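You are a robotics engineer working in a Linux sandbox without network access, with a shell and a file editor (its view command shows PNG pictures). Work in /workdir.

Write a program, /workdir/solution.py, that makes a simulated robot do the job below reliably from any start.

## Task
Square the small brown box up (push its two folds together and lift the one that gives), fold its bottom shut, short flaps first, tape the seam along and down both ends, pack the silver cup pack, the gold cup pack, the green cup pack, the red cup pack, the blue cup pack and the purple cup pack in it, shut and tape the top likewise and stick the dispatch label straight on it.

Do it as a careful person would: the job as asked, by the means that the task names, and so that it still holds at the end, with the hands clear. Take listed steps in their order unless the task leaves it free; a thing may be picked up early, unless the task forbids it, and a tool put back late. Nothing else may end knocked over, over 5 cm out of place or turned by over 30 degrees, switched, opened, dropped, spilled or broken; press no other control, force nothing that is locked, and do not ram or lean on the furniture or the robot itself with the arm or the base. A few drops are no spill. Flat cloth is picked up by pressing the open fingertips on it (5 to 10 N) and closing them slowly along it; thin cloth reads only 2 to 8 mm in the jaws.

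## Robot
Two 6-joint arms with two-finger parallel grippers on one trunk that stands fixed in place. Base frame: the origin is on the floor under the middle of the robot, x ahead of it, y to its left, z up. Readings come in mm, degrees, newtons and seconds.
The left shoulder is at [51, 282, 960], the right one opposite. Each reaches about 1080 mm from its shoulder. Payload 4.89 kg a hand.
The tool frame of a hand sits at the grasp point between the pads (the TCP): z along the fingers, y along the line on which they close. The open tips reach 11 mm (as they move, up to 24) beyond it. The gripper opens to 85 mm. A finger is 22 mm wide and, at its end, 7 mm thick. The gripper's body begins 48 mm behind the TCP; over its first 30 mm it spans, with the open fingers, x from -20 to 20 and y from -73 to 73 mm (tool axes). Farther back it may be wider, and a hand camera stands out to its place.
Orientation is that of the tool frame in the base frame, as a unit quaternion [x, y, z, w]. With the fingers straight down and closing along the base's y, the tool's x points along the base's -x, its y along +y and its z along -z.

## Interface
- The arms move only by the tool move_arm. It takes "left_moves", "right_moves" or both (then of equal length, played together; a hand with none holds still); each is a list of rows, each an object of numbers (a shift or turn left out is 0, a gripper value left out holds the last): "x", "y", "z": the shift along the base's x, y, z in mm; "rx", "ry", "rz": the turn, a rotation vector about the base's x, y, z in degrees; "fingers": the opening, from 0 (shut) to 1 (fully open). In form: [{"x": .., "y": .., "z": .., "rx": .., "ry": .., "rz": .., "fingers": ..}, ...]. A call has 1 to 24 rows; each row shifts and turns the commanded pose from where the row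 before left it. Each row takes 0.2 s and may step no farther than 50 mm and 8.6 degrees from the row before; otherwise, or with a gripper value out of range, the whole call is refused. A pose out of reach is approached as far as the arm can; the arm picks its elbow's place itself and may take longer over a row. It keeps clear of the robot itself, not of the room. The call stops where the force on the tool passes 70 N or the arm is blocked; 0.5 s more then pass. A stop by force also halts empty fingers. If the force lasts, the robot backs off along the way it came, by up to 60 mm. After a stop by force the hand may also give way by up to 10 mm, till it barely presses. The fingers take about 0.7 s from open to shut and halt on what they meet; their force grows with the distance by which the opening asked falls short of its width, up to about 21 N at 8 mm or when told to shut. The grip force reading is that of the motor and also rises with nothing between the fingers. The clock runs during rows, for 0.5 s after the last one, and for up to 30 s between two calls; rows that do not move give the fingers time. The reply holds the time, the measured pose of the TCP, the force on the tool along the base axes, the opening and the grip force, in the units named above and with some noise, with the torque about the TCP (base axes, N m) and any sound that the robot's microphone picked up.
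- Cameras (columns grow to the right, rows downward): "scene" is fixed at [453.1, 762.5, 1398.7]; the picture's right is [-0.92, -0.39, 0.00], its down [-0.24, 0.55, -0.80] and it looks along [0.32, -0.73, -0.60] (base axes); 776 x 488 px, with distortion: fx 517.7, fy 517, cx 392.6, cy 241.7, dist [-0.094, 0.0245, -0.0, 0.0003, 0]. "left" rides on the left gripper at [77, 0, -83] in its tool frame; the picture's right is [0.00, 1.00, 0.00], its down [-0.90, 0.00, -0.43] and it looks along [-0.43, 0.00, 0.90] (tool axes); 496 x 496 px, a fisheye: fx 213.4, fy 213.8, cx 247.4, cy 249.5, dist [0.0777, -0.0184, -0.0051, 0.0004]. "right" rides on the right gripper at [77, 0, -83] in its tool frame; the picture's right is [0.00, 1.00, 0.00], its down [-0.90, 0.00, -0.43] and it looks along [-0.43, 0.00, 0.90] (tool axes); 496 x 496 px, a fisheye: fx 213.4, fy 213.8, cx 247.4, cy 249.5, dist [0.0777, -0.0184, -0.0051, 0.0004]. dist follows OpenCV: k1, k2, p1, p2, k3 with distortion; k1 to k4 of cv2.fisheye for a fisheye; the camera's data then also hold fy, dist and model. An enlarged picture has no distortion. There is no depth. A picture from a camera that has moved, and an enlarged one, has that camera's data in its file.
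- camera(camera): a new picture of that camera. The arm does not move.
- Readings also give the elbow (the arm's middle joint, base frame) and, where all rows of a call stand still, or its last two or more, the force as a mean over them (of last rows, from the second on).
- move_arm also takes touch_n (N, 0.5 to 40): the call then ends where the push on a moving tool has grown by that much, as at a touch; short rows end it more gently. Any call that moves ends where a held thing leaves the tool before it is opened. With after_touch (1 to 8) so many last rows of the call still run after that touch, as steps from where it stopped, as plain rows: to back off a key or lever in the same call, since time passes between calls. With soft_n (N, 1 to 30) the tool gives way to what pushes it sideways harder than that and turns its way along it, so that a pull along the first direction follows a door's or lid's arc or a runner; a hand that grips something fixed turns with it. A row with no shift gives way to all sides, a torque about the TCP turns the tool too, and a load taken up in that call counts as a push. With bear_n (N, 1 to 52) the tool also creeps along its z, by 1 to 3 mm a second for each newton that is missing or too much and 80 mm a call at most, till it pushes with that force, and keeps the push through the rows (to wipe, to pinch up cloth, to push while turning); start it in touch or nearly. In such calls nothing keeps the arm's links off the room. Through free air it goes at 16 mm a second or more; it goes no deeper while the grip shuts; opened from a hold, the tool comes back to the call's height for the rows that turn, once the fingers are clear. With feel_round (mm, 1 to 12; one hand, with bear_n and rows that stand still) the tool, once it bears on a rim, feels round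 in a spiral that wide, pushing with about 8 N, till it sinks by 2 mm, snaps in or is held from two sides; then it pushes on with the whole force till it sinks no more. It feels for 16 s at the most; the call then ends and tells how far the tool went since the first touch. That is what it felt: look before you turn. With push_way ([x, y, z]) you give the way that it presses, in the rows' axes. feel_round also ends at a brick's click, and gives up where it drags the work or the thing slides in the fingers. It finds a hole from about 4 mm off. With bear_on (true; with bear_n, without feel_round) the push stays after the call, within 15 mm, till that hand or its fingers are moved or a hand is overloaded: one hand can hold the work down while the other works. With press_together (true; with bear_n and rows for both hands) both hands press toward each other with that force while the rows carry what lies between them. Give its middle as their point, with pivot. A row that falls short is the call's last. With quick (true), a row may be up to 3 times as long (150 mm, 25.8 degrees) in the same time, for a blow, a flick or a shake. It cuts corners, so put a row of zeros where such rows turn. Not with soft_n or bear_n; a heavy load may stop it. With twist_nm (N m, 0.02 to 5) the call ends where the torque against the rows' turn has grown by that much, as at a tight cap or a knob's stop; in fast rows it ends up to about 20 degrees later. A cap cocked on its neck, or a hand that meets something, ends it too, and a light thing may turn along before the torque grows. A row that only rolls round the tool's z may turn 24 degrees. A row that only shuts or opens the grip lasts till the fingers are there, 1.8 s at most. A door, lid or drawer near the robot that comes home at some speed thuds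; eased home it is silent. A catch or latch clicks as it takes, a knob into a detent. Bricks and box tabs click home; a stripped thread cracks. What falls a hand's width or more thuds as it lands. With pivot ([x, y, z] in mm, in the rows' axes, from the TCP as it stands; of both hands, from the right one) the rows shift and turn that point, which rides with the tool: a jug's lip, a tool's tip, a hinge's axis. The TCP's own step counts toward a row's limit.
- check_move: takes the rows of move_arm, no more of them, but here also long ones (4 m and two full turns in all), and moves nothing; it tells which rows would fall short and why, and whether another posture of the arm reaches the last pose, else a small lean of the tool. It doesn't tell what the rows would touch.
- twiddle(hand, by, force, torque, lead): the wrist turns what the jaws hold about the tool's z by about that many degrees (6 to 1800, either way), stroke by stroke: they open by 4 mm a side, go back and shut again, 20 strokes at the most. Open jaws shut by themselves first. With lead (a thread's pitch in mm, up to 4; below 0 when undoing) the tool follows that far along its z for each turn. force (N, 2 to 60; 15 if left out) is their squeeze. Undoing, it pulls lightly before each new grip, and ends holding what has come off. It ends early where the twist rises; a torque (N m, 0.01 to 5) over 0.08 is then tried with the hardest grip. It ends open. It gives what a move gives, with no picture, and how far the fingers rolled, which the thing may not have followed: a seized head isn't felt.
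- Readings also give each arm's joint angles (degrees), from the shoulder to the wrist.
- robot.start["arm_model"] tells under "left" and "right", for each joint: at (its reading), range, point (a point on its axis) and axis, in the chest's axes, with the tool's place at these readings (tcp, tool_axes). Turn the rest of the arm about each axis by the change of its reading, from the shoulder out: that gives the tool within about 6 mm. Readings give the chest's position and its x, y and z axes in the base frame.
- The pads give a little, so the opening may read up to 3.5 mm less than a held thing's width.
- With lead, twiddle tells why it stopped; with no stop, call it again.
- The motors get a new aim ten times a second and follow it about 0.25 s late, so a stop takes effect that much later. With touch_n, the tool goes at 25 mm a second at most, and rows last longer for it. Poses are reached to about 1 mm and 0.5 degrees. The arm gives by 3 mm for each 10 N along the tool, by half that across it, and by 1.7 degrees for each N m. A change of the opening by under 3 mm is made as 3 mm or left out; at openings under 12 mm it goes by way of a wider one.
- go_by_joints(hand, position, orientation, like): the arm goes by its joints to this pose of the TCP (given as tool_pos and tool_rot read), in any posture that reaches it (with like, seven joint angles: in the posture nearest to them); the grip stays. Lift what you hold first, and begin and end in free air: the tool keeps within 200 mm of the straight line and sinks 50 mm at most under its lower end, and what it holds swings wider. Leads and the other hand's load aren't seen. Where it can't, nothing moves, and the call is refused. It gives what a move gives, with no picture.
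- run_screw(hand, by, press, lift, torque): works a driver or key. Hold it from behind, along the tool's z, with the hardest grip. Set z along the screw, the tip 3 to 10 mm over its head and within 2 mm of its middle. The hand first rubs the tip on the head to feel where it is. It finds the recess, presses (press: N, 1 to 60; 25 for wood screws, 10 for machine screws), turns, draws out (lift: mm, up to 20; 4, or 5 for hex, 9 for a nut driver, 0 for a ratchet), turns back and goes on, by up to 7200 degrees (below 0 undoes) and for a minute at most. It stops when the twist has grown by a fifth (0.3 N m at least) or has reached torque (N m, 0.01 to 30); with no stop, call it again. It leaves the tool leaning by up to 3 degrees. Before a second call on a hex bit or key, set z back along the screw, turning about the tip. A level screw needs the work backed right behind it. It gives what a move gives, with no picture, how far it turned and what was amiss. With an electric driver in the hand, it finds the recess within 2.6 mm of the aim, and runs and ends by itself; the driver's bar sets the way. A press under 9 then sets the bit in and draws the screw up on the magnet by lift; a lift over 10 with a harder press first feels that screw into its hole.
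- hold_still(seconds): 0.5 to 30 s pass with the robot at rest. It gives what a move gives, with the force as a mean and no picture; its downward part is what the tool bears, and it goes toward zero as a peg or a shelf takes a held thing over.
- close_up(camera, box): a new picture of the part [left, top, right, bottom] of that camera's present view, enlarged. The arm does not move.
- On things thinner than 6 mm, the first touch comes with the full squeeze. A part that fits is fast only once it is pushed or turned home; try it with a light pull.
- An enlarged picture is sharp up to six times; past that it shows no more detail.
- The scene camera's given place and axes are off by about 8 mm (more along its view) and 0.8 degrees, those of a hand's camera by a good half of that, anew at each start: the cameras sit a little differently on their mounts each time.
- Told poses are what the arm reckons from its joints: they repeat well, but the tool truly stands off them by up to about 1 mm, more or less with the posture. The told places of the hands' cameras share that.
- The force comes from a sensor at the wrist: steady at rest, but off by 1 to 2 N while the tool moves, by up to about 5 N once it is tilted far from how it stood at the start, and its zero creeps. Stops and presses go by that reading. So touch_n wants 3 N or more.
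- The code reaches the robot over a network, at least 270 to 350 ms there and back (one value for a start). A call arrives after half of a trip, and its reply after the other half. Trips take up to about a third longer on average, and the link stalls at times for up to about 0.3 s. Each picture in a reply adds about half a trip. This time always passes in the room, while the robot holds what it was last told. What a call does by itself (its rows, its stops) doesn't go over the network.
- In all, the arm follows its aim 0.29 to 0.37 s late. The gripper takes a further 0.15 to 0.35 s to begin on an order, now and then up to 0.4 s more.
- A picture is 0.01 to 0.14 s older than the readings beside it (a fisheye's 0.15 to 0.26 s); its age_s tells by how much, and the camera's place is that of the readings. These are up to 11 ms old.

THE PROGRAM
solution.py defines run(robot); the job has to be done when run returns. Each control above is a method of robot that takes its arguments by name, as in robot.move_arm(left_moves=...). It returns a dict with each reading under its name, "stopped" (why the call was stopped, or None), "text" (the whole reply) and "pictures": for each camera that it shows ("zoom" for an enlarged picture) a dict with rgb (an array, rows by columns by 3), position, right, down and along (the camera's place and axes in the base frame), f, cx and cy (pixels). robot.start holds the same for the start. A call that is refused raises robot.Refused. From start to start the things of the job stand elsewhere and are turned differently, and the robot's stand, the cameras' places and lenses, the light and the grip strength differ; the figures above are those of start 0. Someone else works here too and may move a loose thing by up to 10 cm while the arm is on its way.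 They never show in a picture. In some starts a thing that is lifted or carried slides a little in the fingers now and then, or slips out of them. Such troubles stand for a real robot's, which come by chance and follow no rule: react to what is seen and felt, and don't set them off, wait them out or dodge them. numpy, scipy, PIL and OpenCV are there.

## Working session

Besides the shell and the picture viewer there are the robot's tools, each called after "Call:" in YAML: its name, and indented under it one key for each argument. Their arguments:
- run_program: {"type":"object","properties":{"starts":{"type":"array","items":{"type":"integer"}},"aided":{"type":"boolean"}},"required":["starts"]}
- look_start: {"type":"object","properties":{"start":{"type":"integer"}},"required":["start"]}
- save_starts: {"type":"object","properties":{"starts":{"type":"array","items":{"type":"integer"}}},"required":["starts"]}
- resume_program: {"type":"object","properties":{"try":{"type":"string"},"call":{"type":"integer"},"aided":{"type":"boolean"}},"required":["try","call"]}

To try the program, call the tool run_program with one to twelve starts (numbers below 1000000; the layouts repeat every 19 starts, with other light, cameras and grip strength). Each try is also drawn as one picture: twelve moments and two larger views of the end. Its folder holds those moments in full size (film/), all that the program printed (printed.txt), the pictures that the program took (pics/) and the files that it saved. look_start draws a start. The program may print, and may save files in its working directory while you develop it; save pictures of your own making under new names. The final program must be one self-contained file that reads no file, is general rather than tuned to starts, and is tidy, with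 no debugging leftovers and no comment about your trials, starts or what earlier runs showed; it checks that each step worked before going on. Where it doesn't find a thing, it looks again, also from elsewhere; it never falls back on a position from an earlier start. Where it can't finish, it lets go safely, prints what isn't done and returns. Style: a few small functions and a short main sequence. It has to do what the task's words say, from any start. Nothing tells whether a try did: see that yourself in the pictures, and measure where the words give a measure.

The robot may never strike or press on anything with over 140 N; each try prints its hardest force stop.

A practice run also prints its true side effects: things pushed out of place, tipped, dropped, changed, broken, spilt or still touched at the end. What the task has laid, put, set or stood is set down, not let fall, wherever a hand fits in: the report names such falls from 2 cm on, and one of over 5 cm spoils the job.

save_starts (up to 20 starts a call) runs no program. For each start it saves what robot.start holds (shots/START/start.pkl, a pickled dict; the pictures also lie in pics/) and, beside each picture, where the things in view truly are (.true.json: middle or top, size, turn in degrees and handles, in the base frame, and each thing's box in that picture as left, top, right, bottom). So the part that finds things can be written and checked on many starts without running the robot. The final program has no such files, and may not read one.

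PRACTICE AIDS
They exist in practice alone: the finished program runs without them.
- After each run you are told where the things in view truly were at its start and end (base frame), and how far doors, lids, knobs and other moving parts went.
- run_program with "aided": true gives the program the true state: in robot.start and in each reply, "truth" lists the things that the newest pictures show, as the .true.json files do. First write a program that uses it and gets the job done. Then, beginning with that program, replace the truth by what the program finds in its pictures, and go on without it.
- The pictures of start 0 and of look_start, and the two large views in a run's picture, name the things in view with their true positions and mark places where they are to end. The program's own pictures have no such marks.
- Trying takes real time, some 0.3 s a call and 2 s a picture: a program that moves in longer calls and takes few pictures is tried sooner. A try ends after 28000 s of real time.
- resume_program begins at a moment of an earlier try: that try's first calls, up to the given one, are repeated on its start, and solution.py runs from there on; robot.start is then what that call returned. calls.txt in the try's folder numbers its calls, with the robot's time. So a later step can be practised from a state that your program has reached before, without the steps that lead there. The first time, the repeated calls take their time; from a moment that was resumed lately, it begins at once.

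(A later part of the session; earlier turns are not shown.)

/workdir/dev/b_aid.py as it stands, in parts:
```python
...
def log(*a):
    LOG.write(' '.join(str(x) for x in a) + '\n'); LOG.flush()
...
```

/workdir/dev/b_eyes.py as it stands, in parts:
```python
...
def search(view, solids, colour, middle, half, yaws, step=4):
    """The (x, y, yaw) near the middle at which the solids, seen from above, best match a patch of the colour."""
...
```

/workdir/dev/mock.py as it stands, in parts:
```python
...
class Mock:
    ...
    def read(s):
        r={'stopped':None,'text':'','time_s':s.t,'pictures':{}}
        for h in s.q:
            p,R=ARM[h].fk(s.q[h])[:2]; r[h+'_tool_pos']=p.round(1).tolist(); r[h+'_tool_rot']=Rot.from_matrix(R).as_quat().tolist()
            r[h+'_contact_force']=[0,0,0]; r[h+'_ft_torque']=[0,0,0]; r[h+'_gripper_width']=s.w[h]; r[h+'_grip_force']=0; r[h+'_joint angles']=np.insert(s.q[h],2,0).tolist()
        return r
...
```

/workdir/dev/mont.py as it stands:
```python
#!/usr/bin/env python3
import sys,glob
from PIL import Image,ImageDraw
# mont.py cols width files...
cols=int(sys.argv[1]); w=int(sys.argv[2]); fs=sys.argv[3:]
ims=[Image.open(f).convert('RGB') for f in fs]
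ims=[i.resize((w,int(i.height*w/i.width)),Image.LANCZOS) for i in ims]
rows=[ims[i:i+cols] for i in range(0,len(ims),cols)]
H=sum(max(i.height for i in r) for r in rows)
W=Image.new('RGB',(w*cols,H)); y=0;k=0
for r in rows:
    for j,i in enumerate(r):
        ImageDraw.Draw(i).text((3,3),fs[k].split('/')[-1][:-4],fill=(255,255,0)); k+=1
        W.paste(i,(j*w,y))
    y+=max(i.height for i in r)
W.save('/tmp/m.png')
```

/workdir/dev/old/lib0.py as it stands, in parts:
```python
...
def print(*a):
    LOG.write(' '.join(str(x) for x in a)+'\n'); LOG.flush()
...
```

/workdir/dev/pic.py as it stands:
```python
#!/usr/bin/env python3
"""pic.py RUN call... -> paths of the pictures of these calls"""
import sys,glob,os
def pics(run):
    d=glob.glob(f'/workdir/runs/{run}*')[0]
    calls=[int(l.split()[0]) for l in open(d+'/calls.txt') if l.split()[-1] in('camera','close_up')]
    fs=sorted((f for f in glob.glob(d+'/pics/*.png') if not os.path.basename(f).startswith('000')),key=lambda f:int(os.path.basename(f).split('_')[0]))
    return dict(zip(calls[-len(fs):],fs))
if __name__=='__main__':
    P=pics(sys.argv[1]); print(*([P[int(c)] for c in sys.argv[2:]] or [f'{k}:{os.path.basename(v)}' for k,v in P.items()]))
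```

```bash
cd /workdir/dev; ./mont.py 4 380 $(./pic.py 038_start26 423 449 451) $(./pic.py 038_start25 432 454 456) $(./pic.py 038_start22 434 456)
```

```text
(no output)
```

View /tmp/m.png

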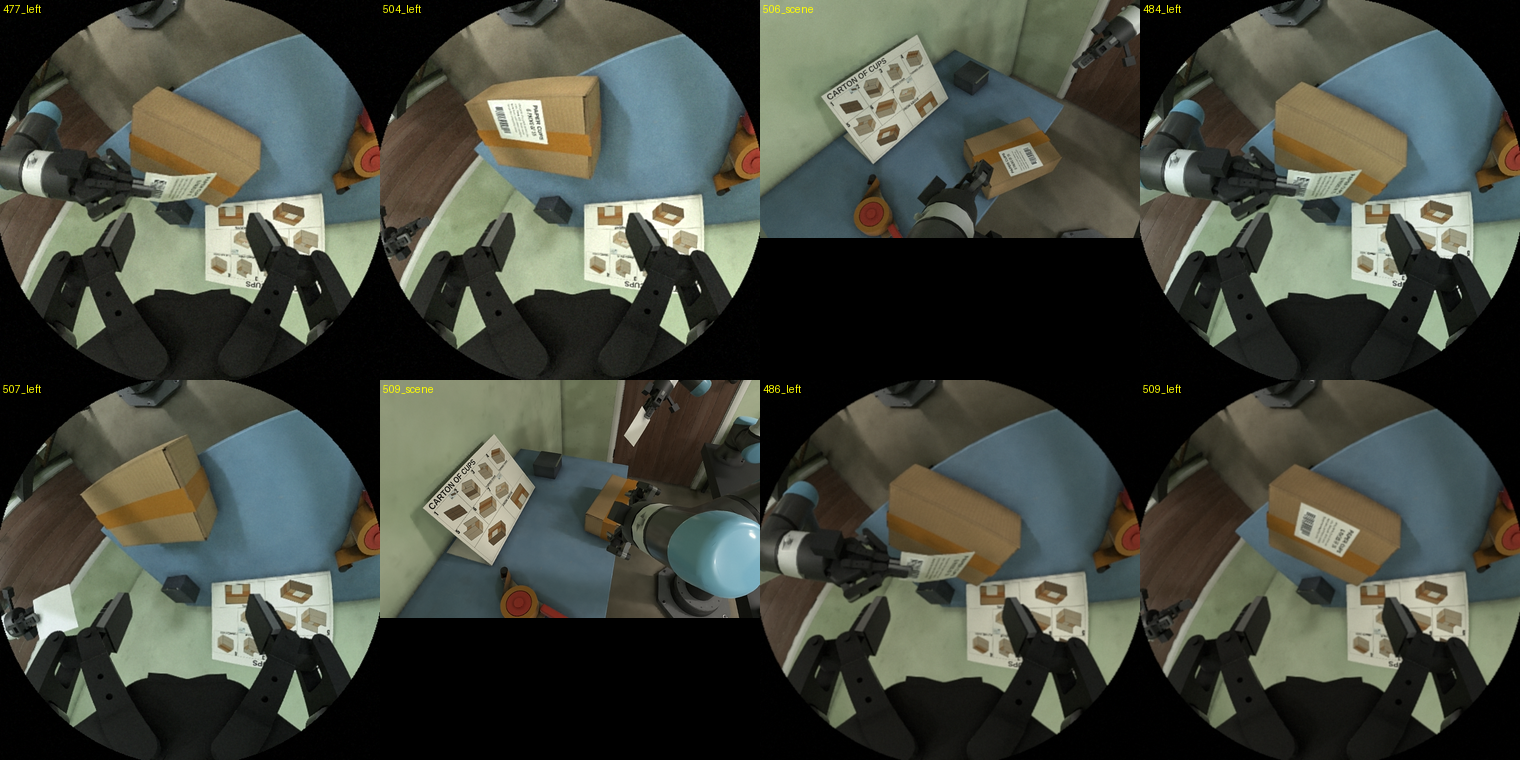

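```bash
cd /workdir/runs; for s in 24 38; do echo "--- $s"; sed -n '/STEP 3/,$p' 038_start$s/log.txt | grep -v locate | cut -c1-150; done; echo --- 36;  sed -n '/STEP 3/,$p' 038_start36/log.txt | grep -E "seat|feel|roll|heard" | cut -c1-150
```

```text
--- 24
== STEP 3 tape the bottom #113 t=252
     T#119 red tape gun [763.0, 537.0, 769.0] -17.0 0 [[669.0, 547.0, 769.0]]
   seat [-0.6 -1.1  0.3 -0.3] 0.76 grip 20.9 true h[ 3.5 -0.  -0.8] c[ 2.9  0.1 -1.2] swing -0.2
   seat [-0.4 -0.2 -0.6 -0.2] 0.75 grip 20.2 true h[ 3.  -0.2 -0.6] c[ 3.   0.1 -1.3] swing -0.5
tipped #126 t=274 | l e[-0.9  1.3  1.8] F[-1.4,-3.5,0.5] w22.0
   seat [-1.1 -1.3 -0.9  0. ] 0.79 grip 20.6 true h[ 3.3 -0.7 -0.5] c[ 3.1  0.4 -1.3] swing -0.5
   feel -3.0 3.2
   feel 1.0 4.6
   feel 5.0 4.9
   feel 8.7 4.7
   feel 12.6 4.9
   feel 16.2 5.0
   feel 19.8 5.2
   feel 23.0 5.4
   seat [-4.3 -2.1  0.9  0.1] 0.72 grip 20.8 true h[6.6 0.3 0.7] c[ 7.2 -0.5 -1.3] swing -1.2
TROUBLE the box is not where it was seen
     T#159 bbf=90 bw=92 fbf=90 lbf=94 lw=88 rbf=95 | in [706.0, 150.0, 926.0] -144.0 | front [652.0, 224.0, 881.0] -144.0 90
   ! #161 move_arm 340.8 stopped in row 4 (right hand): the held thing left the tool; the commanded pose is now the
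--- 38
== STEP 3 tape the bottom #113 t=266
     T#119 red tape gun [799.0, 570.0, 769.0] -31.0 0 [[710.0, 603.0, 769.0]]
   seat [1.1 1.  0.8 0.2] 0.7 grip 20.3 true h[-0.3  0.  -1.3] c[-0.4 -0.2 -1.9] swing -0.4
   seat [ 1.4  1.6 -0.8 -0.5] 0.55 grip 20.2 true h[ 0.1 -0.6 -0.3] c[ 0.3  0.3 -2.1] swing -1.1
tipped #127 t=290 | l e[1.2 0.2 1.6] F[1.8,-1.6,-2.0] w22.0
   seat [ 1.1  0.8 -1.4 -0.6] 0.67 grip 19.7 true h[-0.1  0.  -1.2] c[-0.8 -0.6 -2. ] swing -0.5
   feel -3.0 2.6
   feel 1.0 5.2
   feel 4.2 5.5
   feel 6.9 5.7
   feel 9.5 5.9
   feel 11.7 5.8
   feel 14.1 5.7
   feel 16.5 5.9
   seat [-1.3  0.2  0.6 -0.4] 0.7 grip 19.9 true h[ 2.9 -0.4 -0.5] c[ 2.2  0.3 -1.6] swing -0.7
TROUBLE the box is not where it was seen
     T#160 bbf=90 bw=91 fbf=90 lbf=94 lw=89 rbf=92 | in [707.0, 151.0, 926.0] -143.0 | front [652.0, 224.0, 881.0] -143.0 90
   ! #162 move_arm 359.4 stopped in row 5 (right hand): the held thing left the tool; the commanded pose is now the
--- 36
   seat [ 3.4 -0.1 -2.1 -0. ] 0.71 grip 23.4 true h[-1.4  0.3 -0.4] c[-1.8 -0.2 -0.4] swing 0.0
   seat [ 3.1  0.2 -1.9  0.4] 0.73 grip 23.0 true h[-2.3 -0.2  0.2] c[-2.1 -0.7 -0.7] swing -0.6
   seat [ 2.4 -0.4 -2.1  0.7] 0.79 grip 23.0 true h[-1.8 -0.4 -0.9] c[-1.7 -0.3 -0.6] swing 0.1
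   ! #133 move_arm 297.2 heard: rip
   feel -3.0 3.5
   feel 1.0 5.3
   feel 4.1 5.7
   feel 6.6 5.6
   feel 9.2 6.0
   feel 11.3 6.0
   feel 13.4 6.6
   ! #147 move_arm 318.4 heard: rip, rip
roll [-126.6   18.   110. ] #147 t=318 | l e[ 4.1 -0.   0.7] F[-2.0,0.5,-4.2] w22.0
   feel -3.0 -0.5
   feel 1.0 0.1
   feel 5.0 6.7
   ! #156 move_arm 331.3 heard: rip
roll [-100.    4.  105.] #156 t=331 | l e[ 3.7 -0.3  4. ] F[-2.2,0.0,3.1] w22.0
   ! #159 move_arm 341.8 heard: rip, rip, rip
   ! #160 move_arm 346.4 heard: rip, rip
roll [120.   4.  42.] #160 t=346 | l e[3.8 0.5 1.5] F[-1.2,-1.3,0.7] w22.4
   ! #161 move_arm 350.2 heard: rip
roll [150   2  35] #161 t=350 | l e[4.2 0.  1.4] F[-1.8,-0.7,-3.2] w22.0
   feel -3.0 1.2
   ! #166 move_arm 357.5 heard: rip
   feel 1.0 3.2
   feel 5.0 4.9
   ! #170 move_arm 362.5 heard: rip
   feel 8.4 5.7
   feel 10.7 5.6
   feel 13.1 5.2
   feel 16.2 5.7
   feel 18.5 5.8
   ! #182 move_arm 383.2 heard: snap
   seat [ 1.6 -2.  -2.2 -0.2] 0.7 grip 22.9 true h[0.1 0.1 1.6] c[-0.1  0.1 -0.8] swing -1.4
```

```bash
cd /workdir/runs; python3 - <<'E'
import re,glob
for f in sorted(glob.glob('038_*/log.txt')):
    t=open(f).read(); g=re.findall(r'grip ([\d.]+)',t)
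    for k in ('3','7'):
        if 'STEP '+k not in t: continue
        p=t.split('STEP '+k)[1].split('== STEP')[0]; out=[]
        for l in p.split('\n'):
            if 'feel' in l: a=l.split(); out.append('%.0f:%s'%(float(a[1]),a[2]))
            elif 'heard' in l: out.append(''.join(w[0].upper() for w in l.split('heard:')[1].replace(',','').split() if w in('rip','snap','thud')))
            elif l.startswith('roll'): out.append('|')
        sw=[float(x) for x in re.findall(r'swing (-?[\d.]+)',p)]
        print(f[9:11],g[0],k,' '.join(out),'sw',min(sw),max(sw))
E
```

```text
22 29.6 3 -3:3.9 1:6.1 3:6.3 5:6.9 RR | -3:-0.1 R 1:5.7 2:7.5 R | RRR RRR | | R -3:4.5 1:6.5 2:6.3 R 4:6.9 R | S | sw -1.5 -0.0
22 29.6 7 R -3:4.2 1:5.8 3:6.9 SRR | -3:-0.3 1:-0.8 R 5:4.7 7:7.0 R | RRR RRR | | -3:0.0 1:2.6 R 5:5.7 7:7.4 RSR | S | sw -0.8 0.0
24 20.9 3 -3:3.2 1:4.6 5:4.9 9:4.7 13:4.9 16:5.0 20:5.2 23:5.4 sw -1.2 -0.2
25 33.9 3 -3:4.2 1:6.4 3:7.1 RR | -3:3.8 R -0:7.4 R | RRR RRR | | -3:3.9 R 1:5.3 R 4:6.7 R | S | sw -0.4 2.1
25 33.9 7 RSR -3:3.7 1:6.3 3:7.1 SRR | -3:2.4 1:1.7 5:3.4 7:5.3 9:7.5 R | RRR RRR | | -3:3.8 R 1:5.8 3:7.9 RSR | S | sw -0.1 1.1
26 26.7 3 R -3:4.3 1:6.7 R | -3:1.3 1:3.4 R 4:7.1 R | RRR RRR | | -3:1.6 R 1:4.0 5:6.3 R 7:7.1 R | S | sw -2.5 0.6
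26 26.7 7 R -3:4.8 1:6.2 3:6.7 SRR | -3:0.3 1:0.4 R 5:7.5 R | RRR RRR | | -3:2.4 R 1:5.8 3:7.2 RSR | S | sw -0.0 1.9
28 24.7 3 -3:3.0 1:4.5 5:5.8 7:5.4 10:6.0 13:6.1 14:6.0 17:6.5 RRR | -3:3.8 -0:7.6 R | RRR RR | | R -3:5.7 R -1:6.2 1:6.7 R | S | sw -0.3 1.2
30 35.6 3 -3:3.7 1:5.5 4:6.6 RR | -3:-0.1 R 1:6.2 2:7.6 R | RRR RRR | | -3:3.8 R 1:6.6 R | S | sw -1.2 0.4
33 41.6 3 -3:4.5 1:5.7 4:6.1 6:7.4 RR | -3:0.3 R 1:6.8 R | RRR RRR | | R -3:4.2 1:6.1 R 3:7.6 R | S | sw -0.1 1.2
33 41.6 7 R -3:5.3 0:5.8 2:7.2 SRR | -3:0.9 1:3.8 R 4:8.0 R | RRR RRR | | R -3:4.8 1:8.3 RSR | S | sw -0.5 0.8
35 39.0 3 -3:3.6 1:5.6 4:6.3 5:7.3 RR | -3:2.3 R 1:7.3 R | RRR RRR | | R -3:5.7 R -1:7.8 R | S | sw -0.2 1.3
36 23.4 3 R -3:3.5 1:5.3 4:5.7 7:5.6 9:6.0 11:6.0 13:6.6 RR | -3:-0.5 1:0.1 5:6.7 R | RRR RR | R | -3:1.2 R 1:3.2 5:4.9 R 8:5.7 11:5.6 13:5.2 16:5.7 18:5.8 S sw -1.4 0.1
37 45.0 3 -3:3.4 1:5.8 3:6.9 RR | -3:0.3 R 1:7.3 R | RRR RR | | R -3:4.4 1:7.0 R | S | sw -0.5 0.7
37 45.0 7 -3:3.1 R 1:5.5 4:7.0 SRR | -3:0.8 R 1:6.4 2:6.9 R | RRR RRR | | R -3:4.9 0:7.6 RSR | S | sw -0.6 0.5
38 20.3 3 -3:2.6 1:5.2 4:5.5 7:5.7 10:5.9 12:5.8 14:5.7 16:5.9 sw -1.1 -0.4
46 27.5 3 -3:3.6 R 1:5.3 4:6.5 5:7.4 RR | -3:0.3 1:1.8 5:7.0 R | RRR RRR | | -3:0.9 1:3.1 R 5:5.1 8:6.2 10:7.0 R | S | sw -3.5 0.8
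46 27.5 7 R SR -3:5.7 -0:5.3 3:6.2 4:6.9 SRR | -3:2.9 0:2.4 4:2.7 7:3.8 R 10:6.9 R | RR RRR | | -3:0.1 1:2.6 R 5:5.6 8:6.6 RSR | S | sw -1.7 0.5
```

```bash
cd /workdir/runs; echo --- 28; sed -n '/STEP 5/,$p' 038_start28/log.txt | grep -v "^   cup [a-z]* \[" | cut -c1-130 | tail -14; echo --- 35; sed -n '/STEP 5/,$p' 038_start35/log.txt | cut -c1-130;  echo --- 30; sed -n '/STEP 5/,$p' 038_start30/log.txt | grep -v "^   cup [a-z]* \[" | cut -c1-130
```

```text
--- 28
     T#231 gold cup pack [789.0, -72.0, 774.0] -81.0 0
cup, way (245, 10) #233 t=503 | r e[ 3.9 -2.5  1.8] F[0.4,-0.1,1.1] w48.3
set #237 t=515 | r e[ 4.1 -2.1  2.3] F[-0.1,0.4,1.0] w48.3
   rim 0.98
     T#241 gold cup pack [722.0, 181.0, 778.0] -55.0 0
     T#245 green cup pack [907.0, -69.0, 774.0] -82.0 0
     T#248 green cup pack [907.0, -69.0, 774.0] -82.0 0
cup, way (215, 10) #250 t=536 | r e[ 3.9 -1.9  2.3] F[-0.1,0.0,2.5] w45.1
   ! #251 move_arm 536.5 stopped in row 1 (right hand): the held thing left the tool; the commanded pose is now the
   rim 0.34
     T#256 green cup pack [721.0, 81.0, 976.0] 153.0 0
   ! #257 move_arm 551.9 heard: thud
TROUBLE the green cup pack is not to be seen
     T#276 bbf=90 btf=1 bw=91 ftf=0 ltf=1 rtf=0 | in None None | front [709.0, 223.0, 792.0] 1.0 90
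--- 35
== STEP 5 pack the cup packs #196 t=438
   cup silver [ 714. -166.  803.] 0.96
     T#200 silver cup pack [715.0, -165.0, 774.0] 147.0 0
   cup silver [ 714. -165.  803.] 0.96
     T#203 silver cup pack [715.0, -165.0, 774.0] 147.0 0
cup, way (205, 10) #205 t=453 | r e[-2.5 -3.4  0.9] F[-0.9,0.5,0.3] w48.5
   ! #210 move_arm 468.1 stopped in row 8 (right hand): the force on the tool changed by as much as was asked; the 
set #210 t=468 | r e[0. 0. 0.] F[0.9,-0.3,-1.3] w47.9
   rim 0.58
     T#214 silver cup pack [725.0, 123.0, 773.0] -82.0 80
   cup silver [ 919. -233.  803.] 0.42
   cup silver [ 926. -247.  803.] 0.31
TROUBLE the silver cup pack is not to be seen
     T#234 bbf=90 btf=1 bw=91 ftf=0 ltf=1 rtf=-0 rw=89 | in None None | front [709.0, 220.0, 792.0] -1.0 90
--- 30
== STEP 5 pack the cup packs #196 t=441
     T#200 silver cup pack [700.0, -181.0, 774.0] -50.0 0
     T#203 silver cup pack [736.0, -103.0, 774.0] -48.0 0
     T#208 silver cup pack [736.0, -103.0, 774.0] -48.0 0
     T#211 silver cup pack [736.0, -103.0, 774.0] -48.0 0
cup, way (205, 10) #213 t=467 | r e[-0.8 -0.6  2.5] F[1.0,0.0,1.5] w48.8
set #218 t=481 | r e[-0.4 -0.4  2.8] F[0.9,0.5,2.9] w48.8
   rim 0.98
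     T#222 silver cup pack [684.0, 130.0, 780.0] 106.0 9
     T#226 gold cup pack [794.0, -181.0, 774.0] -104.0 0
     T#229 gold cup pack [794.0, -181.0, 774.0] -104.0 0
cup, way (205, 10) #231 t=504 | r e[-0.7  0.3  2.4] F[0.5,0.4,1.4] w48.8
set #235 t=516 | r e[-0.2 -0.2  2.9] F[0.6,-0.3,1.7] w48.8
   rim 0.99
     T#239 gold cup pack [717.0, 184.0, 778.0] -37.0 0
     T#243 green cup pack [787.0, -273.0, 774.0] -151.0 0
     T#246 green cup pack [787.0, -273.0, 774.0] -151.0 0
cup, way (205, 10) #248 t=536 | r e[-0.3 -0.2  2.8] F[0.5,0.1,2.3] w48.5
set #253 t=551 | r e[-1.2 -0.5  3.5] F[-0.4,-0.7,2.9] w48.5
   rim 1.0
     T#257 green cup pack [717.0, 74.0, 778.0] 95.0 0
     T#261 red cup pack [695.0, -271.0, 774.0] 6.0 0
     T#264 red cup pack [695.0, -271.0, 774.0] 6.0 0
cup, way (205, 10) #266 t=573 | r e[-0.6 -0.4  2.4] F[0.9,0.5,1.8] w48.8
set #271 t=589 | r e[0.2 0.4 3.5] F[0.0,0.6,4.1] w48.8
   rim 0.8
     T#275 red cup pack [596.0, 129.0, 781.0] 164.0 0
     T#279 blue cup pack [876.0, -214.0, 774.0] -175.0 0
     T#282 blue cup pack [876.0, -214.0, 774.0] -175.0 0
cup, way (245, 10) #284 t=612 | r e[-0.7 -0.3  2.7] F[0.6,-0.1,1.8] w48.5
   ! #287 move_arm 621.9 stopped in row 10 (right hand): the held thing left the tool; the commanded pose is now th
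   ! #289 move_arm 624.5 stopped in row 3 (right hand): the force on the tool changed by as much as was asked; the 
set #289 t=624 | r e[0. 0. 0.] F[0.9,-2.3,7.3] w49.6
   rim 0.6
     T#293 blue cup pack [698.0, 184.0, 769.0] -114.0 90
TROUBLE the blue cup pack is not to be seen
     T#313 btf=0 bw=91 ftf=1 ltf=12 rtf=-0 rw=89 | in None None | front [692.0, 222.0, 792.0] 0.0 90
```

```bash
cd /workdir/dev; grep -h "box standing" ../runs/038_start30/log.txt | tail -1; ./mont.py 5 320 $(./pic.py 038_start30 196 222 239 257 275 293) $(./pic.py 038_start28 248 256) $(./pic.py 038_start35 203 214)
```

```text
   box standing_shape [707.4 129.9   0.5 189.4] 0.84
```

View /tmp/m.png

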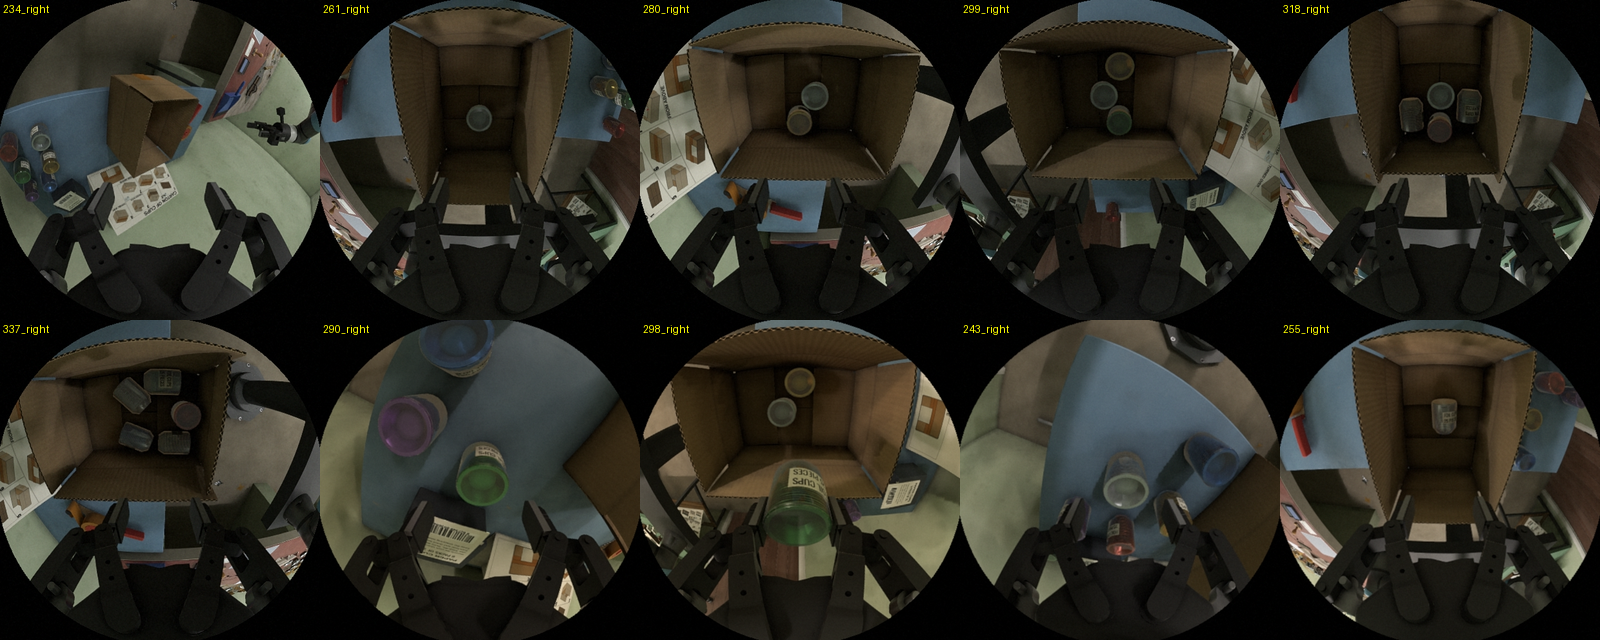

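```bash
cd /workdir/runs; python3 - <<'E'
import re,glob
for f in sorted(glob.glob('038_*/log.txt')):
    t=open(f).read()
    if 'STEP 5' not in t: continue
    pre=re.findall(r'box standing_shape (\[.*?\])',t.split('STEP 5')[0])[-1]; fl=re.findall(r'lbf=(\d+).*?rbf=(\d+)',t.split('STEP 4')[0])[-1]
    p=t.split('STEP 5')[1].split('== STEP')[0]; out=[]; L=p.split('\n')
    for i,l in enumerate(L):
        if l.startswith('cup, way'): out.append('| w'+l.split(' w')[-1])
        elif l.startswith('set'): out.append('F%s w%s'%(l.split(',')[-1].split(']')[0],l.split(' w')[-1]))
        elif 'left the tool' in l: out.append('LOST')
        elif 'changed by' in l: out.append('touch r'+l.split('row ')[1].split()[0])
        elif 'rim' in l: m=re.search(r'\[(.*?)\] \S+ (\d+)',L[i+1]); out.append(l.split()[1]+(' z%s t%s'%(m[1].split()[-1][:3],m[2]) if m else ''))
    print(f[9:11],pre,fl,' '.join(out),re.findall(r'box standing_shape (\[.*?\])',p))
E
sed -n 266,275p 038_start30/calls.txt | tr '\n' ';'; cd ../dev; ./mont.py 3 420 $(for s in 22 25 26 33 37 46; do python3 - <<E
import re,pic
t=open('/workdir/runs/038_start$s/log.txt').read(); print(pic.pics('038_start$s')[int(re.findall(r'rim.*\n\s+T#(\d+)',t)[-1])])
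E
done)
```

```text
22 [710.3 128.9   0.6 189.3] ('95', '92') | w48.8 F2.2 w48.8 0.98 z778 t0 | w49.5 F1.6 w49.1 0.97 z778 t0 | w48.8 F0.7 w48.8 1.0 z778 t0 LOST | w49.5 touch r8 F0.5 w48.8 0.98 z781 t0 | w48.8 touch r8 F-0.2 w48.8 0.99 z781 t0 | w48.8 touch r8 F1.1 w48.8 0.99 z781 t0 ['[710.4 128.1   0.7 189.7]']
25 [710.2 131.    0.1 190. ] ('93', '92') | w49.2 F4.2 w49.2 0.99 z778 t0 | w49.2 F3.6 w49.2 0.99 z778 t0 | w49.2 F3.7 w49.2 1.0 z778 t0 | w48.8 touch r8 F1.6 w48.8 0.99 z781 t0 | w48.0 touch r8 F0.8 w48.0 1.0 z781 t0 | w48.8 touch r8 F0.7 w48.8 0.99 z781 t0 ['[710.2 131.4   0.  189.9]']
26 [710.9 130.7   0.6 190. ] ('95', '92') | w49.0 F2.0 w49.3 0.99 z778 t0 | w49.0 F1.3 w49.0 0.97 z778 t0 | w49.3 F2.3 w49.3 1.0 z778 t0 | w49.0 LOST F2.5 w49.0 0.98 z781 t0 | w49.3 touch r8 F-0.4 w49.0 0.99 z781 t0 LOST | w54.4 LOST F3.7 w49.0 0.99 z781 t0 ['[711.  130.8   0.8 190. ]']
28 [708.2 130.7   1.6 190.1] ('93', '93') | w48.3 F0.4 w48.3 0.99 z778 t0 | w48.3 F1.0 w48.3 0.98 z778 t0 | w45.1 LOST 0.34 z976 t0 []
30 [707.4 129.9   0.5 189.4] ('95', '93') | w48.8 F2.9 w48.8 0.98 z780 t9 | w48.8 F1.7 w48.8 0.99 z778 t0 | w48.5 F2.9 w48.5 1.0 z778 t0 | w48.8 F4.1 w48.8 0.8 z781 t0 | w48.5 LOST touch r3 F7.3 w49.6 0.6 z769 t90 []
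33 [710.1 131.8   1.  189.8] ('93', '92') LOST | w49.3 F3.4 w49.3 0.99 z778 t1 | w49.0 F2.1 w49.0 0.96 z778 t0 | w48.3 F3.7 w48.3 1.0 z778 t0 LOST | w49.0 touch r8 F0.6 w49.0 0.99 z781 t0 | w47.9 touch r8 F0.7 w47.9 0.99 z781 t0 | w47.9 touch r8 F0.1 w47.9 0.98 z781 t0 ['[710.2 131.6   1.  190. ]']
35 [707.6 126.3   0.6 190. ] ('93', '95') | w48.5 touch r8 F-1.3 w47.9 0.58 z773 t80 []
37 [709.6 136.3   0.5 189.2] ('94', '93') | w48.3 F1.9 w48.3 0.98 z778 t1 LOST | w49.3 F0.2 w49.3 0.96 z778 t0 | w48.6 F2.4 w48.6 1.0 z778 t0 LOST | w49.3 touch r8 F0.4 w48.6 0.97 z781 t0 | w48.0 touch r8 F0.3 w48.0 0.98 z781 t0 | w48.0 touch r8 F-0.4 w48.0 0.98 z781 t0 ['[709.3 136.5   0.5 189.4]']
46 [710.8 130.4  -0.2 188.7] ('94', '93') LOST | w54.4 F2.5 w49.1 0.98 z778 t0 | w48.8 F0.9 w48.8 0.96 z778 t0 | w48.8 F2.5 w48.8 1.0 z778 t0 | w48.8 touch r8 F-0.5 w48.8 0.96 z781 t0 | w48.8 touch r8 F0.1 w48.5 0.98 z781 t0 | w49.1 touch r8 F0.0 w49.1 0.99 z781 t0 ['[710.8 129.7  -0.1 189.5]']
266 573.4 s move_arm;267 575.0 s move_arm;268 579.1 s move_arm;269 583.1 s move_arm;270 586.2 s move_arm;271 588.8 s move_arm;272 590.4 s move_arm;273 593.1 s move_arm;274 594.5 s hold_still;275 594.8 s camera;
```

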